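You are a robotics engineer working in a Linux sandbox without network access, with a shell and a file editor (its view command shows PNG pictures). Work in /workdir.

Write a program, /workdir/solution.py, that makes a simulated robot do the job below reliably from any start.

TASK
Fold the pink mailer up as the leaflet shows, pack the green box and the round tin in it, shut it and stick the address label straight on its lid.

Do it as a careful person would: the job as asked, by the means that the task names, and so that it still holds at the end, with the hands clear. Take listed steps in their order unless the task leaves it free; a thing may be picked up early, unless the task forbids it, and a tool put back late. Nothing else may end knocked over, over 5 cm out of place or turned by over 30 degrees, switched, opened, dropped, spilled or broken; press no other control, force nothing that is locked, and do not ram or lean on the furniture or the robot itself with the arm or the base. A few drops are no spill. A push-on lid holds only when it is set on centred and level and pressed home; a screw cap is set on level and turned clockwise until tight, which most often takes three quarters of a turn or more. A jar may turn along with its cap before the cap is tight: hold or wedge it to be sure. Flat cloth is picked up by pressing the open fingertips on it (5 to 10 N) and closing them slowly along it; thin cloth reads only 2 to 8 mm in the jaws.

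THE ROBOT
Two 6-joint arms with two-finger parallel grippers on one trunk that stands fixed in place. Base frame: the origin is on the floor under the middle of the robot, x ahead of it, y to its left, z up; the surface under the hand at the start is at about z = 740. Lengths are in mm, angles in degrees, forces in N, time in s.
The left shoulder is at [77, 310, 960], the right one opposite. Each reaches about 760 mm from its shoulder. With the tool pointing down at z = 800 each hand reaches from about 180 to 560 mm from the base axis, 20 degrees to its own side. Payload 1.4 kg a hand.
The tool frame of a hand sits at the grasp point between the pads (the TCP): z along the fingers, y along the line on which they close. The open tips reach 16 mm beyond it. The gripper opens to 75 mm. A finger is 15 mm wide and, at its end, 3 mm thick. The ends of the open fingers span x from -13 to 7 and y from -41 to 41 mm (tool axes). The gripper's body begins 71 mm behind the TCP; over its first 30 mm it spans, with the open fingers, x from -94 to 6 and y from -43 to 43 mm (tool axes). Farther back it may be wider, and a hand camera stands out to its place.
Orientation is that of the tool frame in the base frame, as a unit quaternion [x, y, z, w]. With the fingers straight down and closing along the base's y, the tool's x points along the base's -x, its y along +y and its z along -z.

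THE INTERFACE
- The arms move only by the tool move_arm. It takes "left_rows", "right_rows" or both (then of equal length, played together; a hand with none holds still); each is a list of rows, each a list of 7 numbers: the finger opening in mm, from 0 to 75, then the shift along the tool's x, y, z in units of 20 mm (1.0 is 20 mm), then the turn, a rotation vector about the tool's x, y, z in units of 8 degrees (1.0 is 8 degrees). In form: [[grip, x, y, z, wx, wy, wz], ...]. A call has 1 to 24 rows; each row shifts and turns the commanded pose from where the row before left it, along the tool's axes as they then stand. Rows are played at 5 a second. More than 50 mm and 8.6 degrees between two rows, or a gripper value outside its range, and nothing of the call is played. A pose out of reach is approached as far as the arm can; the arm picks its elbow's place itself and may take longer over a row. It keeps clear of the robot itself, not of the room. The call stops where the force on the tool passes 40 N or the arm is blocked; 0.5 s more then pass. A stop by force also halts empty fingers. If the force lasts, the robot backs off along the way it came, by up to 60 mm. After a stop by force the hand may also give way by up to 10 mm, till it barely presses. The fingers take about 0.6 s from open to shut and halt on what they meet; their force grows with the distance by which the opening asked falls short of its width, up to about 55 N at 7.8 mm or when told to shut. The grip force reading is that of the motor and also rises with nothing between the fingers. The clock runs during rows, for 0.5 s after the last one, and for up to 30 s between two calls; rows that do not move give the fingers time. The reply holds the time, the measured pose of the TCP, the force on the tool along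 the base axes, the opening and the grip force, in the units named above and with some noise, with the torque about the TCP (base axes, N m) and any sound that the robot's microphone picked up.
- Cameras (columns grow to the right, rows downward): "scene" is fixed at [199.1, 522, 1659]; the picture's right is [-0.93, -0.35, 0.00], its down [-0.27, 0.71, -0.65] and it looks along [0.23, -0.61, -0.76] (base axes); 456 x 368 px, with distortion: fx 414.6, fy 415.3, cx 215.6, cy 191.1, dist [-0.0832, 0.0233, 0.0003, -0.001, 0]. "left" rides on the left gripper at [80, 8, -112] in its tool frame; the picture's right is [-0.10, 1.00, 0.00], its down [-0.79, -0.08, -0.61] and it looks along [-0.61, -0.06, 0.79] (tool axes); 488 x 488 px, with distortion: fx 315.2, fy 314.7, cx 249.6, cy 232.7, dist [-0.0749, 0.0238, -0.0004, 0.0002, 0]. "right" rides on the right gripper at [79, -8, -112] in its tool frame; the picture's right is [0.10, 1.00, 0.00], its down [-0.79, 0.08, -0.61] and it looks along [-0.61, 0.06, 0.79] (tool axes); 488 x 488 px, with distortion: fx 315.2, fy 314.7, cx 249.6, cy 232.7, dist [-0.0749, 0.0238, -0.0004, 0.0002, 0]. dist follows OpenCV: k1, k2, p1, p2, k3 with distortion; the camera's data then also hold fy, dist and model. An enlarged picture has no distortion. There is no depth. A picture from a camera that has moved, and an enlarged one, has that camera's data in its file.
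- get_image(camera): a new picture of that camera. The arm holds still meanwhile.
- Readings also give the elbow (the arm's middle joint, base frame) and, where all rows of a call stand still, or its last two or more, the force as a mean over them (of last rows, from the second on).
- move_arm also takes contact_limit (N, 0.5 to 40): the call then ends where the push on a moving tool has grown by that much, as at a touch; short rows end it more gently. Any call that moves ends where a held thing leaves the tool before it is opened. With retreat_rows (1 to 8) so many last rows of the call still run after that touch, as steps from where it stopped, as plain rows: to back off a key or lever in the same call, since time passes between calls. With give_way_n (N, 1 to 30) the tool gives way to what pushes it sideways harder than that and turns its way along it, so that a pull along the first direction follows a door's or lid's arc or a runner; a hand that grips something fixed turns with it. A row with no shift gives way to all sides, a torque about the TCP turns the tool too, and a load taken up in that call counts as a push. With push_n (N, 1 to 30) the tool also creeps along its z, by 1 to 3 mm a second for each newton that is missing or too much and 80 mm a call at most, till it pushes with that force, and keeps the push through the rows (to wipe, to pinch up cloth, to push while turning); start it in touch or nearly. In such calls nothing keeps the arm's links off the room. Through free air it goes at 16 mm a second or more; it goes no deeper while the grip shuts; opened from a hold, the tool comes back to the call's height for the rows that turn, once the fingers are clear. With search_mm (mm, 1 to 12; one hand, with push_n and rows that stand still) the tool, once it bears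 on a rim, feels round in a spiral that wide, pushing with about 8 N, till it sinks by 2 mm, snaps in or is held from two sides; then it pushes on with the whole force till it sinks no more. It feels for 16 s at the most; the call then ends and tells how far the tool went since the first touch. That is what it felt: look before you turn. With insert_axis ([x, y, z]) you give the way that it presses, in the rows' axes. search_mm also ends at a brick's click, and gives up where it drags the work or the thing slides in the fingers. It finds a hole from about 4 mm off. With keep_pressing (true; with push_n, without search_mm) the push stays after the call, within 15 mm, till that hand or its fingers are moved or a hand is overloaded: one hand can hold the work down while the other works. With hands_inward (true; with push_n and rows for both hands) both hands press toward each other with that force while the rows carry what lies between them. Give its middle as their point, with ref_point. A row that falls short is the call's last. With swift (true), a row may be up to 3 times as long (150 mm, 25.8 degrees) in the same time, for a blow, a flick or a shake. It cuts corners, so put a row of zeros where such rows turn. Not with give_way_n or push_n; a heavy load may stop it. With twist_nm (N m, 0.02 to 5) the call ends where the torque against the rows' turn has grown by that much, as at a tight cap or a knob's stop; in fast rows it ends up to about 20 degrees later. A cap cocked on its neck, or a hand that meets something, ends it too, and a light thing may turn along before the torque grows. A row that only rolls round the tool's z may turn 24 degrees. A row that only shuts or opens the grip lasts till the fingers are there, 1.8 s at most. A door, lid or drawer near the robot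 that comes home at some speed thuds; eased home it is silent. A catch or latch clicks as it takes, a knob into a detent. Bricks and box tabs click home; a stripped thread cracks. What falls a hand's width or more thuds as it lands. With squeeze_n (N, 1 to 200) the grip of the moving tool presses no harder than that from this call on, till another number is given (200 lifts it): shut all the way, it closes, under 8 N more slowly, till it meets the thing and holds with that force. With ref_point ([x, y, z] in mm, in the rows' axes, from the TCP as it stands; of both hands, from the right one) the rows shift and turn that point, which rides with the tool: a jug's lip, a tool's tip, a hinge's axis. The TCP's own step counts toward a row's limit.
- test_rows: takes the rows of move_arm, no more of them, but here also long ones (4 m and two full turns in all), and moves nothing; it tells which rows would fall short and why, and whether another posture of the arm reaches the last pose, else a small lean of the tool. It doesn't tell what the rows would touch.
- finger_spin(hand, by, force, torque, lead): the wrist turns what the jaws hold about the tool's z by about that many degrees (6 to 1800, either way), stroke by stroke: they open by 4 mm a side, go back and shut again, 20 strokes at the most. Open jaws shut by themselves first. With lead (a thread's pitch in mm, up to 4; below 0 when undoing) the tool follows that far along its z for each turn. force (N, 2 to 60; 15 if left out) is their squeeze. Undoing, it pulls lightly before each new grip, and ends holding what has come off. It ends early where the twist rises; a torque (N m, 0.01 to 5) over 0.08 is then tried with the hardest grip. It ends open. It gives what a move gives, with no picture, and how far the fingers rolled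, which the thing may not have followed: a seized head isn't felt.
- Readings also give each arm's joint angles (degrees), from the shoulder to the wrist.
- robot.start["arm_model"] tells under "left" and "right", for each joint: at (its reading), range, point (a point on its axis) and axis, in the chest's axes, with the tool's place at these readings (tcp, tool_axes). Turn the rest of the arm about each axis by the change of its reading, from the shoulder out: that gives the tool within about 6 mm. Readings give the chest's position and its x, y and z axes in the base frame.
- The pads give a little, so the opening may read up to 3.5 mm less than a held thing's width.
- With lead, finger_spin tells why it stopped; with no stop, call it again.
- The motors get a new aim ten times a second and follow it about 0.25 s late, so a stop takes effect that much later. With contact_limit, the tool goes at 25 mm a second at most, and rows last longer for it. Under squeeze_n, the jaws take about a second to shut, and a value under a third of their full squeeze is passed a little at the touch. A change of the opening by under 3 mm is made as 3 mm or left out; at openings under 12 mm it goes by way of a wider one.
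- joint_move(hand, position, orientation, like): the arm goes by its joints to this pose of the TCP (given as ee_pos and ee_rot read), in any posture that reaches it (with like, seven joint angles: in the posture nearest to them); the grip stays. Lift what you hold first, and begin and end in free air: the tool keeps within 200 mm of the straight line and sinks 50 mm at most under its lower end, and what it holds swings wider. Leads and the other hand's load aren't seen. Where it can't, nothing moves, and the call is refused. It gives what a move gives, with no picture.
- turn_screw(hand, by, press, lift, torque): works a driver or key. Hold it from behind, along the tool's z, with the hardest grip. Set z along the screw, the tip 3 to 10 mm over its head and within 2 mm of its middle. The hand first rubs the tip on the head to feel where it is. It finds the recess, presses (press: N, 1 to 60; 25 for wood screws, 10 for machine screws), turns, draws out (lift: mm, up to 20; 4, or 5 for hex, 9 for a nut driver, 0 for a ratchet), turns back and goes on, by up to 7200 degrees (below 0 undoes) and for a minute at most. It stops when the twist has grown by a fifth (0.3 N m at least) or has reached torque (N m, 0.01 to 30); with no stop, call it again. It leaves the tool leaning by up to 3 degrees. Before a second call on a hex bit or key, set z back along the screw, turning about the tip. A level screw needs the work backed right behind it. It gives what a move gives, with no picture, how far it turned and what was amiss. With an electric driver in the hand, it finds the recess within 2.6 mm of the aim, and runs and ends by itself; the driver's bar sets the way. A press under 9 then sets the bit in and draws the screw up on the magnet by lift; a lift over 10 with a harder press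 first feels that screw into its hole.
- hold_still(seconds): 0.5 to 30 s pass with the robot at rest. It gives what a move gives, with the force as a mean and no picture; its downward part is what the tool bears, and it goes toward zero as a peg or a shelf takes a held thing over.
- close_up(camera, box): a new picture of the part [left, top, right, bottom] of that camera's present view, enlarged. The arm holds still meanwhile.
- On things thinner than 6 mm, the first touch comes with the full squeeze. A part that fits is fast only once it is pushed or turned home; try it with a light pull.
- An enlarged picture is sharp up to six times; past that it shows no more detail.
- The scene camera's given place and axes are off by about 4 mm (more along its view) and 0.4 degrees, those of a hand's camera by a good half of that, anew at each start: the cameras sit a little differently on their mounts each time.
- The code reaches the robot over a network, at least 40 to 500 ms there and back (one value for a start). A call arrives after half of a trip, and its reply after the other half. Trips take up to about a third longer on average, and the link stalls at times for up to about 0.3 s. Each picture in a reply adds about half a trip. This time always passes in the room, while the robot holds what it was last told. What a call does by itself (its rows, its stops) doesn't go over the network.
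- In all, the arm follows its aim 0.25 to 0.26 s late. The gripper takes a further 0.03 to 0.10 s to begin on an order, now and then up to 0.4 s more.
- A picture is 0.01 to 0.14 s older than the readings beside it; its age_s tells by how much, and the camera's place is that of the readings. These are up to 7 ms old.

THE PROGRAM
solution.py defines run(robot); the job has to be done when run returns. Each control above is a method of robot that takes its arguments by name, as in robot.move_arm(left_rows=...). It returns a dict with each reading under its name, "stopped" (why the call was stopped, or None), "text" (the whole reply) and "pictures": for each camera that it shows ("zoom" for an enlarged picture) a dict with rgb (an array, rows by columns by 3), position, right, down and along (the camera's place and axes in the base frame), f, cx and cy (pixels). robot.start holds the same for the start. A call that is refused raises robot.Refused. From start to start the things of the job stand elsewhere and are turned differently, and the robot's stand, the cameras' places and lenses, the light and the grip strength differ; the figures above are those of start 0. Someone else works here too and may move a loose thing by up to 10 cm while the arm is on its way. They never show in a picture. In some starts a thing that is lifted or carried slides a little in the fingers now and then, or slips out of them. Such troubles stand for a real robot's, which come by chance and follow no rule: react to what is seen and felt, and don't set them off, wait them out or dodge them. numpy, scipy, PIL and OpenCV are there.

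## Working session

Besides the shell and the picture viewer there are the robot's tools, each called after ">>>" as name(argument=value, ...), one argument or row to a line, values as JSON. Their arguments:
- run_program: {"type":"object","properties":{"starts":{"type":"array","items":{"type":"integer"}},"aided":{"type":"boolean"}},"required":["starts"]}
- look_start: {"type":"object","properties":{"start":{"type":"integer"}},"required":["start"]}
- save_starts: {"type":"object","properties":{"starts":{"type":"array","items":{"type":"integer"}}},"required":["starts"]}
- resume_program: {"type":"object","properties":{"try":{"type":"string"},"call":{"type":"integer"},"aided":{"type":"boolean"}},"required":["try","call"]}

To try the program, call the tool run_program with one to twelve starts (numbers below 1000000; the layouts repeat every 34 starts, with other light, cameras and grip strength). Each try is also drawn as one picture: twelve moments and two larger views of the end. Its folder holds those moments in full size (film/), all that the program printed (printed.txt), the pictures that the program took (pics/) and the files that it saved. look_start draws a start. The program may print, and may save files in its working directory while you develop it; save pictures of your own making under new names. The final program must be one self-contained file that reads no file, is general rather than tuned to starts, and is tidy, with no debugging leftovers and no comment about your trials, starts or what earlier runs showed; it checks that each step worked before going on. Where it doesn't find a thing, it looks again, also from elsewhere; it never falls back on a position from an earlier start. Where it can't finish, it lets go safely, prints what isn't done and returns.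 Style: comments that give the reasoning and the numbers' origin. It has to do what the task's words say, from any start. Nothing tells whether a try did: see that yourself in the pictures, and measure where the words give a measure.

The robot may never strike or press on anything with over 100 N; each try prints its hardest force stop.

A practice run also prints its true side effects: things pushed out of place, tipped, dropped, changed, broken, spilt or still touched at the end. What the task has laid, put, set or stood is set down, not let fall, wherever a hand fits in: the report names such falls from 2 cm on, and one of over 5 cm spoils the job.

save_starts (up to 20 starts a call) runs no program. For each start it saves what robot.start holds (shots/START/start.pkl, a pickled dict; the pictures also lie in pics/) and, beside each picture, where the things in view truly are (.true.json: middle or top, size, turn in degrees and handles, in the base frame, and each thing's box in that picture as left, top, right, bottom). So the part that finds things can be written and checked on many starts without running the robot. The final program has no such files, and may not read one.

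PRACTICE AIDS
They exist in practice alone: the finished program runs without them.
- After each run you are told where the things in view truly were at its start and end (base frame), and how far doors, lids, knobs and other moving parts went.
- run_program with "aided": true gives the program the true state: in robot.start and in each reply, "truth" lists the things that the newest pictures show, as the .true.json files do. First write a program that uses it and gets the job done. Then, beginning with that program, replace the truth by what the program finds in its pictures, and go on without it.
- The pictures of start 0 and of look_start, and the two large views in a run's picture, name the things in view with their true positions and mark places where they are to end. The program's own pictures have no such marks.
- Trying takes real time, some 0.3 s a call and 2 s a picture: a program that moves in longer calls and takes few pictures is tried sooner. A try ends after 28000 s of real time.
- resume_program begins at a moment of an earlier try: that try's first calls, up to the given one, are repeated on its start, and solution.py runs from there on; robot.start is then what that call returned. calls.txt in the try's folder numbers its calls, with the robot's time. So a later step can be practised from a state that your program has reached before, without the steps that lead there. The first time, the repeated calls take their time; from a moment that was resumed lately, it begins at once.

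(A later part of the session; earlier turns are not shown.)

```bash
cd /workdir; cat src/d_see.py src/e_hands.py src/f_calibrate.py
```

```text
# ---------------------------------------------------------------------------- seeing

def sample(image, pixels, outside=0.0):
    return map_coordinates(image, np.moveaxis(pixels[..., ::-1], -1, 0), order=1, cval=outside)


def pick(mask, pixels):
    """The mask's values at the nearest pixels; 0 outside the picture."""
    k = (pixels + 1.5).clip(0, np.array(mask.shape[::-1]) + 1).astype(int)
    return np.pad(mask, 1)[k[..., 1], k[..., 0]]


class View:
    """A picture, the place of its camera, and the robot's spheres that may hide things in it."""

    def __init__(self, picture, robot):
        self.rgb = np.asarray(picture["rgb"])
        self.eye = np.array(picture["position"], float)
        self.R = Rotation.from_matrix(np.array([picture[k] for k in ("right", "down", "along")]).T).as_matrix()
        self.focal = vec(picture["f"], picture.get("fy", picture["f"]))
        self.middle = vec(picture["cx"], picture["cy"])
        self.dist = np.array(picture.get("dist", np.zeros(5)), float)
        self.robot = robot
        # Red plus blue over green tells the board from the table, the wall and white paper
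        # in any light: it reads 0.19 to 0.35 of red plus green on the board and under 0.06 on those.
        # In an overexposed picture red cannot pass 255, which leaves less of the difference.
        r, g, b = cv2.split(cv2.GaussianBlur(self.rgb.astype(np.float32), (0, 0), 0.7))
        self.tint = r + b - 2 * g
        room = 0.62 * np.maximum(255 - g, 9)
        self.pink = (self.tint > np.minimum(0.115 * (r + g), room)) & (r - g > np.minimum(18, room)) & (b > 0.8 * g)
        # The gripper, the stand and the feeder are nearly black, and may hide the board's edge.
        dark = cv2.erode((np.maximum(r, g) < 85).astype(np.uint8), np.ones((5, 5)))
        self.dark = cv2.dilate(dark, np.ones((13, 13))) > 0
        self.border = None

    def project(self, points):
        d = (points - self.eye) @ self.R
        xy = (d[..., :2] / np.maximum(d[..., 2:], 1e-3)).clip(-1.5, 1.5)
        k1, k2, p1, p2, _ = self.dist
        r2 = (xy ** 2).sum(-1, keepdims=True)
        xy = xy * (1 + k1 * r2 + k2 * r2 ** 2 + 2 * (xy @ [p2, p1])[..., None]) + r2 * [p2, p1]
        return xy * self.focal + self.middle

    def onto(self, pixels, z):
        """The points at height z that these pixels show."""
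        xy = cv2.undistortPoints(((pixels - self.middle) / self.focal).reshape(-1, 1, 2), np.eye(3), self.dist)
        rays = np.c_[xy[:, 0], np.ones(len(xy))] @ self.R.T
        return self.eye + rays * (z - self.eye[2]) / np.minimum(rays[:, 2:], -1e-3)

    def within(self, pixels):
        return ((pixels > 3) & (pixels < np.array(self.rgb.shape[1::-1]) - 4)).all(-1)

    def sees(self, points, margin=5):
        """Which points are in the picture, and not behind the robot or within margin of its outline."""
        rays, centres = points - self.eye, self.robot[:, :3] - self.eye
        along = unit(rays) @ centres.T
        near = (centres ** 2).sum(1) - along ** 2 < (self.robot[:, 3] + margin * np.minimum(along / 200, 1)) ** 2
        pixels = self.project(points)
        return self.within(pixels) & ~pick(self.dark, pixels) & ~(near & (along > 25) & (along < norm(rays)[:, None] + 5)).any(1)

    def contour(self):
        """The border of the pink, to a part of a pixel: points and ways out of it."""
        if self.border is None:
            mask = self.pink.astype(np.uint8)
            pixels = np.argwhere((mask > cv2.erode(mask, cv2.getStructuringElement(cv2.MORPH_CROSS, (3, 3)))) & ~self.dark)[:, ::-1]
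            soft = cv2.GaussianBlur(mask.astype(np.float32), (0, 0), 1.3)
            ways = -unit(np.stack([cv2.Sobel(soft, -1, *d)[pixels[:, 1], pixels[:, 0]] for d in ((1, 0), (0, 1))], -1))
            steps = np.arange(-2.5, 3.6, 0.5)
            profile = sample(self.tint, pixels[:, None] + steps[:, None] * ways[:, None])
            fall = profile[:, :-2] - profile[:, 2:]
            weight = np.maximum(fall - 0.5 * fall.max(1, keepdims=True), 1e-6)
            points = pixels + (weight @ steps[1:-1] / weight.sum(1))[:, None] * ways
            self.border = np.vstack([points, [-1e3, -1e3]]), np.vstack([ways, [1, 0]])
        return self.border


def search(views, mailer, places):
    """Of these places (x, y, yaw), the one where the most of the mailer falls on pink."""
    local = (mailer.points("face") - mailer.origin) @ mailer.R
    points = local @ inverse(rz(places[:, 2])) + np.c_[places[:, :2], np.full(len(places), mailer.origin[2])][:, None]
    score = np.zeros(len(places))
    for view in views:
        # A miss counts double, unless the robot may be in the way there.
        value = np.where(view.pink, 1, -2).astype(np.int8)
        hidden = view.dark.astype(np.uint8)
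        for pixel, depth, radius in zip(view.project(view.robot[:, :3]), (view.robot[:, :3] - view.eye) @ view.R[:, 2], view.robot[:, 3]):
            if depth > 25:
                cv2.circle(hidden, pixel.astype(int).tolist(), int(view.focal[0] * (radius + 4) / depth), 1, -1)
        score += pick(np.where((hidden > 0) & ~view.pink, 0, value), view.project(points)).sum(1)
    return mailer.placed(*places[score.argmax()])


def around(place, reach, step, swing, turn_step):
    shifts = np.arange(-reach, reach + 0.1, step)
    return place + grid(shifts, shifts, np.arange(-swing, swing + 0.1, turn_step))


def fit(views, guess, loose=None, free=(8, 8, 0.3, 0.1, 0.1, 4), gates=(12, 9, 6, 4, 3, 2, 1.5)):
    """Moves the model until its edges lie on those in the pictures. `free` is how far the guess may
    be off (shift, then turn, along x, y, z), `loose` the same for named creases; edges are matched
    within the gates (mm). The result has `support`, the share of its visible edges that was found,
    `found`, their number, and `doubt`, the covariance of the pose and those creases."""
    loose = loose or {}
    prior = 1 / np.r_[free, list(loose.values())] ** 2
    moves = np.array([[name in panel.line for name in loose] for panel in PANELS.values()]).reshape(len(PANELS), -1)
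    x, mailer = np.zeros(len(prior)), guess
    for gate in gates:
        normal, pull, misses = np.diag(prior), -prior * x, []
        for view in views:
            points, ways, owner = mailer.edges(view.eye)
            keep = view.sees(points)
            points, ways, owner = points[keep], ways[keep], owner[keep]
            pixels = view.project(points)
            step = view.project(points + ways) - pixels
            scale, (border, border_ways) = norm(step), view.contour()
            # Nearest in place and direction: a quarter turn counts like twice the gate.
            weight = 1.4 * gate * (np.median(scale) if len(scale) else 1)
            far, nearest = cKDTree(np.c_[border, weight * border_ways]).query(np.c_[pixels, weight * unit(step)])
            slope = np.stack([((view.project(points + d) - pixels) * border_ways[nearest]).sum(1) for d in np.eye(3)], -1)
            slope = np.maximum((slope * ways).sum(1), 0.3 * scale)
            miss = ((border[nearest] - pixels) * border_ways[nearest]).sum(1) / slope
            miss = np.where(far < 1.6 * gate * scale + 1.5, miss, 99)
            columns = [ways, np.radians(cross(points - mailer.origin, ways))]
            for k, name in enumerate(loose):
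                R, t = mailer.frames[name]
                lever = cross(points - R @ PANELS[name].hinge - t, ways) @ (R @ PANELS[name].axis)
                columns.append(np.radians(lever * moves[owner, k])[:, None])
            J = np.hstack(columns)
            trust = np.maximum(1 - (miss / (1.6 * gate)) ** 2, 0) ** 2 / (0.7 + gate / 4) ** 2
            normal, pull = normal + (J.T * trust) @ J, pull + J.T @ (trust * miss)
            misses.append(miss)
        x = x + np.linalg.solve(normal, pull)
        mailer = Mailer(guess.origin + x[:3], turn(x[3:6]) @ guess.R,
                        guess.folds | {name: guess.folds[name] + d for name, d in zip(loose, x[6:])})
    misses = np.abs(np.concatenate(misses))
    mailer.found = (misses < 1.6).sum()
    mailer.support, mailer.doubt = mailer.found / max(len(misses), 1), np.linalg.inv(normal)
    return mailer


# ---------------------------------------------------------------------------- moving

class At:
    """A point of a hand's way: the middle between the fingertips, the tool's axes, the opening, and
    the force (N) and torque (N mm) that the fingertips are to exert there."""

    def __init__(self, tip, R, grip, push=(0, 0, 0), twist=(0, 0, 0)):
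        self.tip, self.R, self.grip = np.array(tip, float), R, grip
        self.push, self.twist = np.array(push, float), np.array(twist, float)

    def but(self, **changes):
        return At(**vars(self) | changes)

    def off(self, *shift, out=0.0, grip=None):
        """Without force, shifted, and drawn back along the fingers by `out`."""
        return At(self.tip + (shift or 0) - out * self.R[:, 2], self.R, self.grip if grip is None else grip)

    def into(self, side, origin, yaw):
        """A point of a left hand's way in a thing's own axes, as this hand's in the base frame."""
        mirror = np.diag([1, SIGN[side], 1])
        M = rz(yaw) @ mirror
        return At(origin + M @ self.tip, M @ self.R @ mirror, self.grip, M @ self.push, SIGN[side] * M @ self.twist)

    def towards(self, goal, share):
        a, b = vars(self), vars(goal)
        return At(R=self.R @ turn(share * turn_of(self.R.T @ goal.R)), **{k: a[k] + share * (b[k] - a[k]) for k in a if k != "R"})


def stack(way, name):
    return np.array([getattr(at, name) for at in way], float)


class Track:
    """One row for each way point, with the joint angles to command there."""

    def __init__(self, arm, way, rests=None):
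        rests = arm.solve(stack(way, "tip"), stack(way, "R")) if rests is None else rests
        self.way, self.aims = way, arm.allowed(rests + arm.lead(rests, stack(way, "push"), stack(way, "twist")))


class Hands:
    """Moves both hands and takes their pictures, in true (calibrated) coordinates."""

    FRICTION = vec(0.12, 0.38, 0.35, 0.25, 0.2, 0.17)  # degrees by which each joint trails when it moves

    def __init__(self, robot):
        self.robot, self.reply, self.heard = robot, robot.start, ""
        self.arm = {side: Arm(robot.start, side) for side in SIDES}
        self.goal = {side: At(*self.pose(side), self.width(side)) for side in SIDES}
        # The last command is the wished joint angles, plus friction's lag on the side `slack` (-1 to 1)
        # to which each joint last moved, plus a trim for what the joints are found to be off besides.
        self.aim, self.wish, self.slack, self.trim = ({side: np.zeros(6) for side in SIDES} for _ in range(4))
        self.adrift = set()
        for side in SIDES:
            self.anchor(side)

    def joints(self, side):
        return np.array(self.reply[side + "_joint angles"])[Arm.USED]

    def pose(self, side, q=None):
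        p, R = self.arm[side].real(self.joints(side) if q is None else q)[:2]
        return p + TIP * R[:, 2], R

    def width(self, side):
        return float(self.reply[side + "_width"])

    def spheres(self, side):
        return arm_at(self.arm[side].real(self.joints(side)), self.width(side))

    def halted(self, side):
        """After a stop the command is the pose that was measured then, a few millimetres from this one."""
        self.aim[side] = self.wish[side] = self.joints(side)
        self.goal[side] = At(*self.pose(side), self.goal[side].grip)
        self.adrift.add(side)

    def anchor(self, side):
        """Rows are steps from the last command. In free air, a joint move makes that known exactly."""
        self.halted(side)
        p, R = self.arm[side].chain(self.aim[side])[:2]
        with suppress(self.robot.Refused):
            self.reply = self.robot.joint_move(hand=side, position=p.tolist(), like=np.insert(self.aim[side], 2, 0).tolist(),
                                               orientation=Rotation.from_matrix(R).as_quat().tolist())
            self.adrift.remove(side)

    def commands(self, side, wishes):
        slacks = []
        for step in np.diff(np.vstack([self.wish[side], wishes]), axis=0):
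            self.slack[side] = (self.slack[side] + step / 0.15).clip(-1, 1)
            slacks.append(self.slack[side])
        return self.arm[side].allowed(wishes + self.trim[side] + self.FRICTION * slacks)

    def retrim(self, side):
        """For a hand that has come to rest in free air: the next move makes up for what it is off."""
        miss = self.wish[side] - self.joints(side)
        self.trim[side] = (self.trim[side] + 0.5 * miss * (np.abs(self.slack[side]) == 1)).clip(-1.5, 1.5)
        self.wish[side] = self.joints(side)

    def track(self, side, way, speed):
        """Straight lines through the way points. A newton moves the command by up to 7 mm, so a
        change of force is spread over several rows too."""
        rows, here = [], self.goal[side]
        for goal in way:
            n = int(np.ceil(max(norm(goal.tip - here.tip) / (0.2 * speed), norm(turn_of(here.R.T @ goal.R)) / 7,
                                norm(goal.push - here.push) / 2.5, 1) - 1e-3))
            rows += [here.towards(goal, (k + 1) / n) for k in range(n)]
            here = goal
        return Track(self.arm[side], rows)

    def play(self, tracks, **options):
        """Plays tracks for one hand or both together. Gives the number of rows that are left when
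        the robot stops early, and why it did."""
        length = max(len(track.way) for track in tracks.values())
        for first in range(0, length, 24):
            rows, numbers, aims = {}, {}, {}
            for side, track in tracks.items():
                k = numbers[side] = np.arange(first, min(first + 24, length)).clip(0, len(track.way) - 1)
                aims[side] = self.commands(side, track.aims[k])
                p, R = self.arm[side].chain(np.vstack([self.aim[side], aims[side]]))[:2]
                back = inverse(R[:-1])
                rows[side + "_rows"] = np.c_[stack(track.way, "grip")[k].clip(0, 75), apply(back, np.diff(p, axis=0)) / 20,
                                             turn_of(back @ R[1:]) / 8]
            steps = np.vstack(list(rows.values()))
            if norm(steps[:, 1:4]).max() > 2.45 or norm(steps[:, 4:]).max() > 1.06:
                options = options | {"swift": True}
            try:
                self.reply = self.robot.move_arm(**{name: r.tolist() for name, r in rows.items()}, **options)
            except self.robot.Refused as why:
                return length - first, str(why)
            self.heard += "".join(re.findall(r"heard:.*", self.reply["text"]))
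            for side, k in numbers.items():
                self.aim[side], self.wish[side], self.goal[side] = aims[side][-1], tracks[side].aims[k[-1]], tracks[side].way[k[-1]]
            stop = re.search(r"(?:stopped in|out of reach).*?row (\d+).*", self.reply["text"])
            if stop or self.reply["stopped"]:
                why = stop[0] if stop else self.reply["stopped"]
                for side in SIDES:
                    self.halted(side)
                return length - first - (int(stop[1]) - 1 if stop else 0), why
        return 0, None

    def wait(self, seconds):
        self.reply = self.robot.hold_still(seconds=seconds)

    def view(self, camera):
        """A new picture; a hand's camera gets its calibrated place."""
        view = View(self.robot.get_image(camera=camera)["pictures"][camera], np.vstack([self.spheres(side) for side in SIDES]))
        if camera in SIDES:
            view.side, view.joints = camera, self.joints(camera)
            p, R = self.arm[camera].chain(view.joints)[:2]
            view.mount = R.T @ (view.eye - p), R.T @ view.R
            view.eye, view.R = self.arm[camera].camera(view.joints, view.mount)
        return view


def calibrate(arms, sights, place):
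    """Finds the arms' errors and the blank's place (x, y, yaw) with which all sights agree. A sight
    is a hand's view with the flat blank fitted to it. Gives the place and each sight's misfit."""
    usual, spread, n = np.tile(Arm.USUAL, 2), np.tile(Arm.SPREAD, 2), len(Arm.USUAL)
    # Besides the fit's own doubt, the joints repeat to about 0.4 mm and 0.1 degrees.
    weights = np.array([np.linalg.cholesky(np.linalg.inv(blank.doubt + np.diag([0.16] * 3 + [0.01] * 3))).T for _, blank in sights])
    seen = np.array([(blank.origin - view.eye) @ view.R for view, blank in sights])
    turned = np.array([view.R.T @ blank.R for view, blank in sights])
    joints, *mounts = (np.array(part) for part in zip(*[(view.joints, *view.mount) for view, _ in sights]))
    own = [np.array([view.side == side for view, _ in sights]) for side in SIDES]

    def misfits(x):
        eye, R = np.zeros((len(sights), 3)), np.zeros((len(sights), 3, 3))
        for side, k, errors in zip(SIDES, own, np.split(usual + spread * x[3:], 2)):
            eye[k], R[k] = arms[side].camera(joints[k], [part[k] for part in mounts], errors)
        return apply(weights, np.c_[eye + apply(R, seen) - [*x[:2], TABLE], turn_of(R @ turned @ rz(-x[2]))])

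    x = np.r_[place, (np.r_[arms["left"].errors, arms["right"].errors] - usual) / spread]
    trust = np.ones((len(sights), 1))
    for _ in range(3):  # a sight that disagrees with the rest loses its weight
        x = least_squares(lambda x: np.r_[(trust * misfits(x)).ravel(), x[3:]], x, method="lm", ftol=1e-3).x
        trust = 1 / np.hypot(1, norm(misfits(x)) / 5)[:, None]
    for side, errors in zip(SIDES, np.split(usual + spread * x[3:], 2)):
        arms[side].errors = errors
    return x[:3], norm(misfits(x))
```

```bash
cd /workdir; cat src/g_bench.py src/j_planner.py src/z_dev.py
```

```text
# ---------------------------------------------------------------------------- the bench

def chroma(view):
    """The logarithms of red and of blue over green; shade and exposure leave them alone."""
    c = np.log(cv2.GaussianBlur(view.rgb.astype(np.float32), (0, 0), 0.7) + 1)
    return c[..., [0, 2]] - c[..., 1:2]


def table_colour(views):
    """The table's chroma in one camera, taken from a band round the flat blank."""
    bands = []
    for view in views:
        away = cv2.distanceTransform((~view.pink).astype(np.uint8), cv2.DIST_L2, 3)
        bands.append(chroma(view)[(away > 6) & (away < 14) & ~view.dark & (view.rgb.max(-1) < 250)])
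    return np.median(np.vstack(bands), 0)


def colour_masks(view, table):
    """Against the table's chroma, white and grey read (0.10, -0.09) and the green box (-0.3, -0.19)."""
    red, blue = np.moveaxis(chroma(view) - table, -1, 0)
    light = cv2.GaussianBlur(view.rgb[..., 1], (0, 0), 0.7).astype(float)
    bare = (np.hypot(red, blue) < 0.065) & (light > 85)
    level = np.median(light[bare]) if bare.sum() > 2000 else 1.05 * np.median(light[view.pink | (light > 120)])
    pale = (red - blue > 0.085) & (red > 0) & (red < 0.25)
    # Blur gives the dark box's outermost pixel the colour of its brighter surroundings.
    green = cv2.dilate(((red + blue < -0.2) & (blue < -0.03) & (light > 12)).astype(np.uint8), np.ones((3, 3)))
    return {"bare": bare & (light > 0.6 * level), "dark": light < 0.7 * level, "green box": green,
            "tin": pale & (light > 0.55 * level), "label": pale & (light > min(1.02 * level, 235))}


BOX_CORNERS = grid([-0.5, 0.5], [-0.5, 0.5], [-0.5, 0.5])
ROUND = np.c_[cosd(np.arange(0, 360, 15)), sind(np.arange(0, 360, 15))]
# Each thing's size, the height of its middle over the table, and the corners of what shows of it
# (the tin's side mirrors the table, so only its lid counts).
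THINGS = {"green box": (vec(106, 41, 18), 9, BOX_CORNERS),
          "tin": (vec(44, 44, 17), 8.5, np.c_[ROUND / 2, np.full(len(ROUND), 0.5)]),
          "label": (vec(80, 60, 0.3), 75.3, BOX_CORNERS)}


def spot(view, masks, name, floor=TABLE):
    """The patch of the thing's colour whose outline fits its shape best, as a Block; None if none fits
    to 2 mm. Outlines are compared by how far they reach in each of 24 directions."""
    size, height, corners = THINGS[name]
    mask = cv2.morphologyEx(masks[name].astype(np.uint8), cv2.MORPH_OPEN, cv2.getStructuringElement(cv2.MORPH_ELLIPSE, (5, 5)))
    found = []
    for patch in cv2.findContours(mask, cv2.RETR_LIST, cv2.CHAIN_APPROX_NONE)[0]:
        pixels = patch[:, 0].astype(float)
        if len(pixels) < 40 or not view.within(pixels).all():
            continue
        middle, sides, yaw = cv2.minAreaRect(view.onto(pixels, floor + height + size[2] / 2)[:, :2].astype(np.float32))
        if not 0.75 < max(sides) / size[0] < 1.8 or not 0.75 < min(sides) / size[1] < 1.8:
            continue
        reach, scale = (pixels @ ROUND.T).max(0) + 0.5, norm(view.eye - [*middle, floor]) / view.focal[0]

        def misses(x):
            return scale * ((view.project(corners * size @ rz(x[2]).T + [*x[:2], floor + height]) @ ROUND.T).max(0) - reach)

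        best = least_squares(misses, [*middle, yaw + 90 * (sides[0] < sides[1])], loss="soft_l1")
        block = Block((*best.x[:2], floor + height), wrap(best.x[2], 180), size)
        block.misfit, block.range = np.sqrt(np.mean(best.fun ** 2)), scale * view.focal[0]
        # Other white cards do not lie on a dark feeder.
        beside = view.project(block.centre + grid([10, 30, 50], [-42, 42], [0]) @ rz(block.yaw).T)
        if block.misfit < 2 and (name != "label" or pick(masks["dark"], beside).mean() > 0.6):
            found.append(block)
    return min(found, key=lambda block: block.misfit, default=None)


class Bench:
    """What stands round the mailer: heights over a grid of the table, and a few known blocks."""

    CELL, CORNER, SHAPE = 10.0, vec(60, -700, TABLE), (85, 141, 40)
    CELLS = CORNER + CELL * grid(range(SHAPE[0]), range(SHAPE[1]), [0])

    def __init__(self, heights, edge=0.0):
        self.heights, self.edge, self.blocks = heights.reshape(self.SHAPE[:2]), edge, {}
        solid = self.CELL * np.arange(self.SHAPE[2]) < self.heights[..., None]
        self.field = self.CELL * (distance_transform_edt(~solid) - distance_transform_edt(solid).clip(1) + 0.5)

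    def gap(self, spheres, skip=()):
        cells = np.moveaxis((spheres[..., :3] - self.CORNER) / self.CELL, -1, 0)
        gap = (map_coordinates(self.field, cells, order=1, mode="nearest") - spheres[..., 3]).min(-1)
        return np.min([gap] + [block.gap(spheres) for name, block in self.blocks.items() if name not in skip], 0)

    def note(self, name, block):
        self.blocks[name] = block
        if name == "label":  # it sticks out 25 mm from the top of its feeder
            self.blocks["feeder"] = Block(block.at(43, 0, -38), block.yaw, (118, 120, 75))


def survey(views, masks, blank, things):
    """The bench as these views show it: there is free air along every ray that ends on bare table."""
    levels = np.arange(0, 101, 10)
    voxels = Bench.CELLS[:, None] + np.outer(levels, UP)
    flat = np.c_[Bench.CELLS, np.zeros(len(Bench.CELLS))][:, None]
    free, under = np.zeros(voxels.shape[:2], bool), blank.gap(flat) < 8
    for view, mask in zip(views, masks):
        # Opening the mask drops small blue patches, as on the leaflet; closing it drops the thin leads.
        bare = cv2.morphologyEx(mask["bare"].astype(np.uint8), cv2.MORPH_OPEN, np.ones((9, 9))) > 0
        free |= pick(bare, view.project(voxels)) & (norm(voxels - view.eye) < 3 * (view.eye[2] - voxels[..., 2]))
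    clear = free[:, 0] | under
    for name, block in things.items():  # these have blocks of their own
        block = Block(block.at(43, 0, -75), block.yaw, (150, 150, 9)) if name == "label" else block
        clear |= block.gap(flat) < 25
    clear = clear.reshape(Bench.SHAPE[:2])
    x = Bench.CELLS[:, 0].reshape(clear.shape)
    edge = np.percentile(x[free[:, 0].reshape(clear.shape).argmax(0), 0][50:95], 20)
    clear |= x < edge + 40
    heights = np.where(free.any(1), levels[free.argmax(1)], 110).reshape(clear.shape)
    # What hides the table's far side is taken for an easel that leans back at 65 degrees.
    behind = x - np.maximum.accumulate(np.where(clear, x, 0), 0)
    heights = np.where(heights > 100, np.where(x > 450, np.maximum(110, 20 + 2.2 * behind), 110), heights)
    # The stand's plate may hide the table's near part; it reaches at least as far as the blank does.
    bench = Bench(np.where(clear, 0, heights), min(edge, blank.points("rim")[:, 0].min()))
    for name, block in things.items():
        bench.note(name, block)
    return bench


# ---------------------------------------------------------------------------- choosing places

LOOSE = ("green box", "tin")


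def level(places):
    """Origins on the table and yaws of places (x, y, yaw)."""
    return np.concatenate([places[..., :2], np.full(places.shape[:-1] + (1,), TABLE)], -1), places[..., 2]


def balls(points, radius):
    return np.concatenate([points, np.full(points.shape[:-1] + (1,), radius)], -1)


class Planner(Worker):
    """Finds where the work can be done. Costs are squares of what is missing of a margin: 100 means
    that a joint is at its stop, or that the arm touches something."""

    def strain(self, side, at, skip=()):
        """The cost of a way point, or of a stack of them."""
        arm = self.hands.arm[side]
        q = arm.solve(at.tip, at.R, rounds=1)
        aim = q + arm.lead(q, at.push, at.twist)
        return (shortfall(np.minimum(arm.margin(q), arm.margin(aim)), 10) ** 2
                + shortfall(body_gap(arm_at(arm.chain(aim), at.grip)), 20) ** 2 / 4
                + shortfall(self.bench.gap(arm_at(arm.real(q), at.grip), skip), 20) ** 2 / 4)

    def cost_here(self, needs, skip=()):
        return sum(self.strain(side, at.into(side, self.mailer.origin, self.mailer.yaw), skip) for side, at in needs)

    def outline(self, places):
        """Points of the mailer's rim if it stood at these places."""
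        origins, yaws = level(places)
        rim = (self.mailer.points("rim")[::4] - self.mailer.origin) @ self.mailer.R
        return balls(rim @ inverse(rz(yaws)) + origins[..., None, :], 0)

    def place_costs(self, places, needs, skip):
        """`needs` lists (hand, way point) for the work to come."""
        here, (origins, yaws) = self.mailer.place, level(places)
        cost = sum(self.strain(side, at.into(side, origins, yaws), skip) for side, at in needs)
        # On its way the mailer comes no nearer to anything than it is now, or than 12 mm.
        wanted = min(self.bench.gap(self.outline(here), skip), 12)
        for share, gap in ((0.3, wanted), (0.65, wanted), (1, 12)):
            cost += shortfall(self.bench.gap(self.outline(here + share * (places - here)), skip), gap) ** 2 / 2
        # The base, and the front wall while it lies flat, must have the table under them.
        front = 54 + 70 * cosd(self.mailer.folds["front"])
        cost += shortfall(places[:, 0] - front * cosd(yaws) - 88 * np.abs(sind(yaws)), self.bench.edge + 5) ** 2 / 4
        # The flat blank can only be dragged, which hardly turns it.
        cost += (3 if self.mailer.folds["back"] < 30 else 0.1) * np.abs(yaws - here[2])
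        return cost + 0.04 * norm(places[:, :2] - here[:2]) + (yaws / 12) ** 2

    def best_place(self, needs, skip=()):
        """The place for the mailer and its cost; it stays where it is unless a move gains something."""
        here = self.mailer.place
        staying = self.place_costs(here[None], needs, skip)[0]
        if staying < 8:
            return here, staying
        places = grid(np.arange(260, 420, 30), np.arange(-150, 151, 37.5), np.r_[-24:25:12, here[2]])
        for reach, swing in ((20, 8), (8, 3)):
            places = around(places[self.place_costs(places, needs, skip).argmin()], reach, reach, swing, swing)
        costs = self.place_costs(places, needs, skip)
        return (here, staying) if staying < costs.min() + 8 else (places[costs.argmin()], costs.min())

    def room(self, place, needs):
        """Spheres that fill what the mailer and the hands take up for this work."""
        here = self.mailer.place
        hands = [at.into(side, *level(place)) for side, at in needs]
        return np.vstack([self.outline(here + share * (place - here)) for share in (0.3, 0.65, 1)]
                         + [hand_at(at.tip - TIP * at.R[:, 2], at.R, at.grip) for at in hands])

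    def best_slide(self, name, room):
        """How the left hand best slides a loose thing to where it is in easy reach and out of `room`:
        its fingertips' pose on top of the thing, and the shift."""
        block, shoulder = self.bench.blocks[name], self.hands.arm["left"].points[0]
        top = block.at(0, 0, block.size[2] / 2 - 2)
        shifts = np.c_[grid(np.arange(240, 560, 25), np.arange(100, 520, 25)), np.full(13 * 17, top[2])] - top
        body = balls(block.centre + np.outer([-0.5, 0, 0.5], rz(block.yaw)[:, 0]) * (block.size[0] - block.size[1]), 24)
        cost = 0.03 * norm(shifts) + shortfall(440, norm((top + shifts - shoulder)[:, :2])) ** 2 / 25
        cost += shortfall(top[0] + shifts[:, 0], self.bench.edge + 70) ** 2 / 4
        for share in np.linspace(0.2, 1, 5):
            moved = body + balls(share * shifts, 0)[:, None]
            for gap, now in ((self.bench.gap(moved, [name]), self.bench.gap(body, [name])), (self.mailer.gap(moved), self.mailer.gap(body))):
                cost += shortfall(gap, 25 if share == 1 else min(now, 10)) ** 2 / 2
        cost += shortfall(sphere_gap(moved, room), 45) ** 2 / 8
        best = None
        for az, pitch in grid([110, 145, 180, 215], [5, 22, 40]):
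            at = At(top, held(az, pitch), 22, (0, 0, -5))
            total = cost + self.strain("left", at, [name]) + self.strain("left", at.but(tip=top + shifts, R=np.tile(at.R, (len(shifts), 1, 1))), [name])
            if best is None or total.min() < best[0]:
                best = total.min(), at, shifts[total.argmin()]
        return best[1:]

    def best_grip(self, name):
        """The left hand's best pose for gripping a loose thing, its pitch, and its cost."""
        block = self.bench.blocks[name]
        bearings, pitches = ((block.yaw + vec(0, 180), [0, 10, 20, 30]) if name == "green box" else (np.arange(60, 271, 15), [20]))
        ways = grid(bearings, pitches)
        at = At(np.tile([*block.centre[:2], TABLE + 4], (len(ways), 1)), held(*ways.T), 66)
        cost = self.strain("left", at, [name]) + self.strain("left", at.but(tip=at.tip + 70 * UP), [name]) + 0.2 * ways[:, 1]
        cost += shortfall(self.mailer.gap(hand_at(at.tip - TIP * at.R[..., 2], at.R, at.grip)), 10) ** 2
        k = cost.argmin()
        return At(at.tip[k], at.R[k], at.grip), ways[k, 1], cost[k]


# ---------------------------------------------------------------- development aids
import pickle, os, sys, time, glob, traceback, json
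np.set_printoptions(precision=1, suppress=True, linewidth=220)
_log = open('log.txt', 'w', buffering=1)
def log(*a): _log.write(' '.join(map(str, a)) + '\n')
NAMES = {'front':'front wall','back':'back wall','lid':'lid','tuck':'tuck flap'}
SHORT = {'front':'F','back':'B','lid':'lid','tuck':'tuck'}
for _s in SIDES:
    for _a,_b,_k in (('front ear','front ear','fe'),('back ear','back ear','be'),('outer','outer wall','o'),('top','wall top','t'),('inner','inner wall','i'),('wing','lid wing','w')):
        NAMES[f'{_s} {_a}'] = f'{_s} {_b}'; SHORT[f'{_s} {_a}'] = _s[0].upper()+_k
class Dev: moved = 0; job = None; truth = {}; n = 0; gauge = None; t = 0; shots = 0
def true_place():
    m = Dev.truth.get('pink mailer')
    return None if m is None else gauged(vec(*m['centre'][:2], m['yaw'] + 90))
def gauged(p):
    if Dev.gauge is None: return p
    a, b = Dev.gauge; d = rz(b[2] - a[2])[:2, :2] @ (p[:2] - a[:2]) + b[:2]
    return vec(*d, p[2] + b[2] - a[2])
def true_folds(): return {k: Dev.truth['pink mailer ' + n]['now'] for k, n in NAMES.items() if 'pink mailer ' + n in Dev.truth}
def fold_line(f): return ' '.join(f'{SHORT[k]}={v:.0f}' for k, v in f.items() if k in SHORT and abs(v) > 0.6)
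def truth_line():
    m = Dev.truth.get('pink mailer')
    return (f"{true_place()} tilt {m['tilt']} " if m else '') + fold_line(true_folds())
class Counting:
    def __init__(s, robot): s._r = robot; s.start = robot.start; s.Refused = robot.Refused
    def __getattr__(s, k):
        f = getattr(s._r, k)
        def g(**kw):
            try: r = f(**kw)
            except s.Refused as e: log('    ! refused', k, str(e)[:200]); raise
            Dev.n += 1; Dev.t = r.get('t', Dev.t)
            if 't' in r: Dev.moved = Dev.n
            if r.get('truth') is not None and r.get('pictures'): Dev.truth.update({t['name']: t for t in r['truth']}); Dev.fresh = {t['name'] for t in r['truth']}
            if k in ('move_arm', 'joint_move', 'hold_still'):
                for line in r['text'].split('\n'):
                    if not line.startswith(('t:', 'stops so far', 'left_', 'right_', 'left joints', 'right joints', 'chest')): log('    !', line[:230])
            return r
        return g
_play = Hands.play
def _logged_play(self, tracks, **options):
    out = _play(self, tracks, **options); m = Dev.job.mailer if Dev.job else None
    o, M = (m.origin, m.R) if m else (np.zeros(3), np.eye(3))
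    where = [f.name for f in traceback.extract_stack()[:-1] if f.name not in ('play', 'move', '<module>', 'run', 'main', 'do', '<lambda>', 'go', 'reach', 'insist', 'face', 'dev_run')][-2:]
    for s, tr in tracks.items():
        p, Rr = self.pose(s); a = tr.way[-1]
        log(f"#{Dev.n} {self.reply['t']} {'/'.join(where)} {s[0].upper()}{len(tr.way)} at {M.T@(p-o)} d {M.T@(p-a.tip)} r {M.T@turn_of(Rr@a.R.T)} F {M.T@self.reply[s+'_contact_force']}{' w %.1f' % self.width(s) if a.grip < 74 else ''}", out[1] or '')
        LAGS.append((s, tr.aims[-1], self.joints(s), tr.aims[-1] - tr.aims[max(-2, -len(tr.aims))], norm(a.push), self.trim[s], self.slack[s], where[-1], Dev.n))
    return out
LAGS = []
Hands.play = _logged_play
def scene_shot(j, tag='', half=190, centre=None):
    sc = Dev.scene; d = np.array([sc['right'], sc['down'], sc['along']]) @ ((j.mailer.at(20, 0, 50) if centre is None else centre) - sc['position'])
    x, y, w = sc['cx'] + sc['f']*d[0]/d[2], sc['cy'] + sc['f']*d[1]/d[2], sc['f']*half/d[2]
    r = j.hands.robot.close_up(camera='scene', box=[max(0,x-w), max(0,y-w*.8), min(455,x+w), min(367,y+w*.8)])
    cv2.imwrite(f'v{Dev.n:03d}{tag}.jpg', r['pictures']['zoom']['rgb'][..., ::-1]); log(f'#{Dev.n}   >> {tag}', truth_line())
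def slim(view):
    d = dict(vars(view))
    for k in ('tint', 'pink', 'dark', 'border'): d.pop(k, None)
    return d
def begin(robot, cls):
    Dev.scene = {k: v for k, v in robot.start['pictures']['scene'].items() if k != 'rgb'}
    Dev.truth = {t['name']: t for t in robot.start.get('truth') or []}
    Dev.job = cls(Counting(robot)); return Dev.job

DRY = bool(os.environ.get('DRY'))
class Pk(pickle.Pickler):
    def persistent_id(s, o):
        if isinstance(o, type) and o.__module__ == Job.__module__: return o.__name__
        if isinstance(o, Counting): return 'robot'
def unpk(path, robot):
    class U(pickle.Unpickler):
        def persistent_load(s, k): return robot if k == 'robot' else globals()[k]
    return U(open(path, 'rb')).load()
def thing_truth(name):
    t = Dev.truth.get({'tin': 'round tin', 'label': 'address label'}.get(name, name))
    return None if t is None else vec(*gauged(vec(*t['centre'][:2], t['yaw'] + 90 * (name == 'label'))), t['centre'][2])
class DevJob(Job):
    cheat = True; extra = False
    def measure(self, views):
        if DRY:
            M_[0] = self.mailer; return
        prior = self.mailer; t0 = time.process_time()
        if not self.cheat or hasattr(Job, 'measure'): Job.measure(self, views)
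        got = self.mailer; side = views[0].side
        rec = dict(n=Dev.n, step=Dev.step, views=[slim(v) for v in views], prior=(prior.place, prior.folds), holds=dict(self.holds))
        if Dev.aided:
            missing = [k for k, n in NAMES.items() if 'pink mailer ' + n not in Dev.fresh]
            if missing: self.hands.robot.get_image(camera='scene')
            if self.extra: rec['more'] = [slim(self.hands.view(OTHER[side]))]
            tp, tf = true_place(), true_folds(); tp[2] = prior.yaw + wrap(tp[2] - prior.yaw, 180)
            rec['truth'] = tp, tf, Dev.truth['pink mailer']['tilt'], Dev.truth['pink mailer']['centre'][2]
            bad = {SHORT[k]: round(got.folds[k] - v) for k, v in tf.items() if abs(got.folds[k] - v) > 4}
            log(f'#{Dev.n} LOOK {side[0]} true', truth_line(), '| moved', tp - prior.place, '| err', got.place - tp, bad, f'{time.process_time()-t0:.1f}s')
            if self.cheat: self.mailer = Mailer((*tp[:2], TABLE), rz(tp[2]), tf)
        else: log(f'#{Dev.n} LOOK {side[0]}', got.place, fold_line(got.folds), '| moved', got.place - prior.place, f'sup {got.support:.2f}', f'{time.process_time()-t0:.1f}s')
        rec['got'] = got.place, got.folds
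        for v in rec['views'] + rec.get('more', []): v['rgb'] = cv2.imencode('.png', v['rgb'])[1]
        pickle.dump(rec, open(f'look{Dev.n:04d}.pkl', 'wb'))
    def peek(self, tag=''):
        if DRY or not Dev.aided: return
        if tag: return scene_shot(self, tag)
        self.hands.robot.get_image(camera='scene'); log(f'#{Dev.n}   >>', truth_line())
    def find(self, name):
        if DRY:
            b = self.bench.blocks[name]; self.face('right' if name == 'label' else 'left', b.centre, 170, 12, distance=330); return b
        b = super().find(name); log(f'#{Dev.n} FIND', name, b.centre, round(b.yaw, 1), round(b.misfit, 2), 'true', thing_truth(name)); return b
    def best_place(self, needs, skip=()):
        t0 = time.process_time(); p, c = super().best_place(needs, skip); log('   PLAN', self.mailer.place, '->', p, f'cost {c:.0f}', skip, f'{time.process_time()-t0:.1f}s'); return p, c
    def best_slide(self, name, room):
        at, shift = super().best_slide(name, room); log('   SLIDE', name, at.tip, shift, at.R[:, 2] * 10); return at, shift
    def best_grip(self, name):
        out = super().best_grip(name); log('   GRIP', name, out[0].R[:, 2] * 10, out[1:]); return out
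    def travel(self, side, goal):
        try: super().travel(side, goal)
        except Failed as e: log('   ! travel:', e); raise
    def look_round(self):
        if not DRY:
            super().look_round()
            t = Dev.truth.get('pink mailer')
            if t: Dev.gauge = vec(*t['centre'][:2], t['yaw'] + 90), self.mailer.place
            log('SURVEY', self.mailer.place, 'gauge', Dev.gauge, 'edge', self.bench.edge, {k: (b.centre, round(b.yaw)) for k, b in self.bench.blocks.items()}); return
        T = Dev.truth; self.mailer = M_[0]; self.packed, self.labelled = set(), False
        for a in self.hands.arm.values(): a.errors = a.errors * 0
        for s in SIDES: self.hands.anchor(s)
        x0 = max(self.mailer.points('rim')[:, 0].max() + 10, 550); C = Bench.CELLS
        self.bench = Bench(np.where((C[:, 0] > x0) & (C[:, 1] > -350) & (C[:, 1] < 40), 20 + 2.2 * (C[:, 0] - x0), 0), min(190, self.mailer.points('rim')[:, 0].min()))
        for k in THINGS:
            t = thing_truth(k); self.bench.note(k, Block((*t[:2], TABLE + THINGS[k][1]), t[2], THINGS[k][0]))
def dev_run(robot, upto=None, cheat=True, extra=False, tries=2):
    resume = robot.start['t'] > 1; Job.TRIES = tries
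    if resume:
        key = lambda r: vec(r['t'], *r['left_joint angles'], *r['right_joint angles'])
        cks = [(norm(np.load(f) - key(robot.start)), -os.path.getmtime(f), f[:-4]) for f in glob.glob('/workdir/runs/*/ck*.npy')]
        d, _, path = min(cks); log('RESUME', path, round(d, 1))
        c = Counting(robot); j, d = unpk(path + '.pkl', c); Dev.job = j
        for k, v in d.items(): setattr(Dev, k, v)
        Dev.n = Dev.moved = d.get('moved', Dev.n - 1)
    else:
        j = begin(robot, DevJob); Dev.k = 0; Dev.step = 'survey'
    Dev.aided = robot.start.get('truth') is not None; j.cheat = cheat and Dev.aided; j.extra = extra
    try:
        if not resume: j.look_round()
        for k, step in enumerate(j.steps()):
            if k < Dev.k: continue
            Dev.k, Dev.step = k, step[0]
            if not DRY: Pk(open(f'ck{k}.pkl', 'wb')).dump((j, {a: getattr(Dev, a) for a in ('k', 'n', 'gauge', 'truth', 'scene', 't', 'step', 'moved')}))
            if not DRY: r = j.hands.reply; np.save(f'ck{k}.npy', vec(r['t'], *r['left_joint angles'], *r['right_joint angles']))
            if k == upto: break
            log(f'#{Dev.n} {Dev.t} ===== ck{k} @{Dev.moved}', step[0]); j.insist(*step)
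        log(f'#{Dev.n} {Dev.t} ===== END @{Dev.moved} cpu {time.process_time():.0f}')
    except Failed as e: log('===== FAILED', e); print('FAILED', e)
    except Exception: log(traceback.format_exc()); print(traceback.format_exc()[-300:])
    pickle.dump(LAGS, open('lags.pkl', 'wb'))
_print = print
def print(*a): log('   PRINT', *a); _print(*a)
M_ = [None]
def resumed(robot):
    key = lambda r: vec(r['t'], *r['left_joint angles'], *r['right_joint angles'])
    d, _, path = min((norm(np.load(f) - key(robot.start)), -os.path.getmtime(f), f[:-4]) for f in glob.glob('/workdir/runs/*/ck*.npy'))
    log('RESUME', path, round(d, 1)); j, d = unpk(path + '.pkl', Counting(robot)); Dev.job = j
    for k, v in d.items(): setattr(Dev, k, v)
    Dev.n = Dev.moved = d.get('moved', Dev.n - 1); Dev.aided = robot.start.get('truth') is not None; j.cheat = Dev.aided
    return j
def tip_shot(j, side, finger=0, half=60, tag=''):
    g = j.hands.width(side) / 2 * finger; x, y = 249.6 + 315 * (g + 8 * (1 if side == 'right' else -1)) / 150, 232.7 - 315 * 0.1
    if not hasattr(Dev, 'mount'): Dev.mount = {}
    if side not in Dev.mount: Dev.mount[side] = j.hands.view(side)
    v = Dev.mount[side]; v.eye, v.R = j.hands.arm[side].camera(j.hands.joints(side), v.mount); p, R = j.hands.pose(side)
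    x, y = v.project(p + g * R[:, 1])
    r = j.hands.robot.close_up(camera=side, box=[max(0, x - half), max(0, y - half), min(487, x + half), min(487, y + half)])
    cv2.imwrite(f'v{Dev.n:03d}{tag}.jpg', r['pictures']['zoom']['rgb'][..., ::-1]); log(f'#{Dev.n}   >> {tag}', truth_line())
```

```bash
cd /workdir; cat tmp/lg.sh tmp/st.sh tmp/sub.py; W=170 tmp/lg.sh '094*130' '===== ck0' | head -24;  W=170 tmp/lg.sh '094*107' '===== ck0' | head -24
```

```text
#!/bin/bash
# usage: lg.sh [pattern [from]] : compact log of the newest run (or the runs matching pattern)
cd /workdir; ds=${1:+$(ls -d runs/$1/)}; ds=${ds:-$(ls -dt runs/*/ | head -1)}
for d in $ds; do echo "== $d"; awk -v p="${2:-.}" '$0~p{f=1} f' $d/log.txt | grep -v "travel/travel\|PLAN" | sed -E 's/^(#[0-9]+) [0-9.]+ [a-z_]+\//\1 /; s/  +/ /g; s/\[ /[/g; s/ \]/]/g' | cut -c1-${W:-170}; done
#!/bin/bash
# usage: st.sh pattern : only the looks, peeks and notes of these runs
cd /workdir; for d in $(ls -d runs/$1/); do echo "== $d"; awk -v p="${2:-.}" '$0~p{f=1} f' $d/log.txt | grep -E ">>|LOOK|=====|PRINT|!|Error|FIND|SLIDE" | sed -E 's/  +/ /g; s/\[ /[/g; s/ \]/]/g; s/ tilt 0//; s/\| err.*//; s/>> \[[^]]*\]/>>/' | cut -c1-${W:-170}; done
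def sub(f,a,b,n=1):
    f='/workdir/src/'+[x for x in __import__('os').listdir('/workdir/src') if x.startswith(f)][0]
    s=open(f).read(); assert s.count(a)>=1,(f,a); assert n==0 or s.count(a)==1,('many',f,a); open(f,'w').write(s.replace(a,b))
def between(f,a,b,new):
    f='/workdir/src/'+[x for x in __import__('os').listdir('/workdir/src') if x.startswith(f)][0]
    s=open(f).read(); i=s.index(a); k=s.index(b,i); open(f,'w').write(s[:i]+new+s[k:])
== runs/094_start130/
#57 63.4 ===== ck0 @56 raising the back wall
#61 LOOK r true [344.2 -16.1 31.8] tilt 0 | moved [0. 0. 0.] | err [0. 0. 0.] {} 0.0s
#63 lift_lid L3 at [180.9 118.9 35.9] d [1.3 -1.2 1.5] r [-0.3 -0.3 0.] F [-0.4 2.2 3.8] w 60.0 
#65 lift_lid R2 at [75. -92.1 24.] d [-2.5 0.7 -1.8] r [-0.2 0.3 0.] F [5.5 -0.4 1.] 
#66 lift_lid R2 at [77.2 -92.6 11.6] d [-0.4 0.2 -0.2] r [-0. -0.1 -0.1] F [3.4 0.5 0.4] 
#67 lift_lid R10 at [74.8 -92.4 -2.9] d [-2.8 0.4 -0.7] r [0.3 1. -0.1] F [-7. 0.5 20.7] 
#68 lift_lid R2 at [76.2 -91.6 -2.9] d [-1.4 1.2 -0.7] r [0. 0.7 0.1] F [0.9 -0.2 21.7] w 63.4 
#69 lift_lid R6 at [71.1 -91.3 6.] d [-2.4 1. -3.7] r [0.1 0.5 0.1] F [3.8 1.8 15.7] w 48.2 
#70 >> [343.2 -16.1 31.8] tilt 0 Rbe=1
#71 lift_lid L5 at [175.6 89.6 35.7] d [-1.7 2. -1.6] r [0.5 0.3 -0.] F [2.5 -1.7 -2.2] w 60.0 
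#72 lift_lid R2 at [83.3 -91.6 9.8] d [9.8 0.7 0.1] r [-0.7 -2.1 0.4] F [1.3 -0.5 17.] 
#73 >> [345.2 -15.1 31.8] tilt 0 Rbe=1
#74 let_go R14 at [55. -97.1 103.2] d [1.2 -0.7 1.] r [-0.4 -0. 0.2] F [4.5 1.2 -1.5] 
#76 hold_base R3 at [3.5 -54.7 17.2] d [-1.5 0.3 -0.8] r [-0. 0.4 -0.] F [1.1 0.3 2.3] w 50.0 
#77 hold_base R9 at [1.9 -55.6 1.7] d [-3.1 -0.6 -2.3] r [-0.2 0.6 -0.] F [3. 0.3 16.2] w 50.0 
#78 >> [344.2 -15.1 31.8] tilt 0 Rbe=1
#80 lift_lid L25 at [38.7 97.7 126.3] d [-13.3 2.9 0.6] r [0.5 3.1 -1.1] F [0.6 -1.2 2.4] w 45.0 
#81 >> [344.2 -15.1 31.8] tilt 0 Rbe=1
#82 haul L3 at [41.3 57.5 133.] d [-10.7 -7.3 7.3] r [-2. 1.6 -2.] F [-1.1 1.9 0.3] w 45.0 
#83 haul L2 at [51.7 65. 132.8] d [-11. -7. 7.] r [-1.9 1.7 -2.] F [-2.9 2.7 -0.2] w 45.0 
#84 >> [344.2 -15.1 31.8] tilt 0 Rbe=1
#85 lift_lid L6 at [57.7 61.5 121.4] d [-14.8 -0.5 1.6] r [-0. 2.8 -2.] F [-1.6 0.5 0.1] w 0.0 
 PRINT raising the back wall: the lid is not in the jaws
== runs/094_start107/
#57 58.2 ===== ck0 @56 raising the back wall
#61 LOOK r true [323.4 -72.6 2.8] tilt 0 | moved [0. 0. 0.] | err [0. 0. 0.] {} 0.0s
#63 lift_lid L3 at [180.9 118.8 34.9] d [1.3 -1.3 0.5] r [-0. 0.2 -0.] F [-3.7 1.7 1.3] w 60.0 
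#65 lift_lid R2 at [75.3 -93. 24.8] d [-2.3 -0.2 -1.] r [-0.2 0.2 0.2] F [1.3 -0.4 1.5] 
#66 lift_lid R2 at [76.2 -94.1 12.] d [-1.4 -1.3 0.2] r [-0.1 0.1 -0.] F [0.5 0.8 0.] 
#67 lift_lid R10 at [74.8 -90.3 -2.1] d [-2.8 2.5 0.1] r [0.5 0.7 0.1] F [3.4 -0.2 20.8] 
#68 lift_lid R2 at [73.2 -90.3 -2.3] d [-4.4 2.5 -0.1] r [0.6 1.1 0.1] F [0.2 -1. 21.4] w 70.5 
#69 lift_lid R6 at [71.3 -89.1 7.7] d [-2.2 3.1 -2.] r [0.9 0.7 0.7] F [1.5 0.5 17.7] w 66.7 
#70 >> [322.4 -72.6 2.8] tilt 0 B=12 Rbe=18
#71 lift_lid L5 at [179. 91.1 34.9] d [1.7 3.5 -2.3] r [0.3 -0. 0.6] F [5.8 -2.3 -5.5] w 60.0 
#72 lift_lid R2 at [74.2 -90.1 9.] d [0.7 2.1 -0.7] r [0.7 -0.2 0.5] F [2.3 -0.8 16.9] 
#73 >> [322.4 -72.6 2.8] tilt 5 B=1 lid=1 Lw=4 Rbe=4 Ro=5
#74 let_go R14 at [55. -95.7 105.1] d [1.3 0.6 3.] r [-0.2 -0.3 0.1] F [3. 1. -2.2] 
#76 hold_base R3 at [5. -56.2 17.5] d [-0. -1.2 -0.5] r [-0. 0.2 0.] F [-4.7 -1.8 2.2] w 49.9 
#77 hold_base R9 at [1. -53.2 1.9] d [-4. 1.8 -2.1] r [0.1 0.9 -0.1] F [0. 0. 15.9] w 49.9 
#78 >> [322.4 -73.6 1.8] tilt 0 B=6 lid=2 Lw=9 Rfe=1 Rbe=4 Ro=1
#80 lift_lid L25 at [37.5 94.5 126.4] d [-14.5 -0.3 0.6] r [0.1 3.2 -0.4] F [5.2 -2.2 -0.5] w 44.7 
#81 >> [322.4 -73.6 1.8] tilt 0 B=10 lid=2 Lw=9 Rfe=1 Rbe=4 Ro=1
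#82 haul L3 at [38.9 55.4 130.9] d [-13.1 -9.4 5.2] r [-1.9 2. -1.4] F [-3.5 1. -0.2] w 44.7 
#83 haul L2 at [52.3 64.2 131.2] d [-11.9 -9.3 5.5] r [-1.8 2.2 -1.4] F [-8.9 1.7 -0.6] w 44.7 
#84 >> [322.4 -73.6 1.8] tilt 0 B=10 lid=2 Lw=30 Rfe=1 Rbe=4 Ro=1
#85 lift_lid L6 at [59.4 59.2 122.] d [-13.1 -2.8 2.2] r [-0.6 2.9 -1.] F [-2.6 1.1 0.3] w 0.0 
 PRINT raising the back wall: the lid is not in the jaws
```

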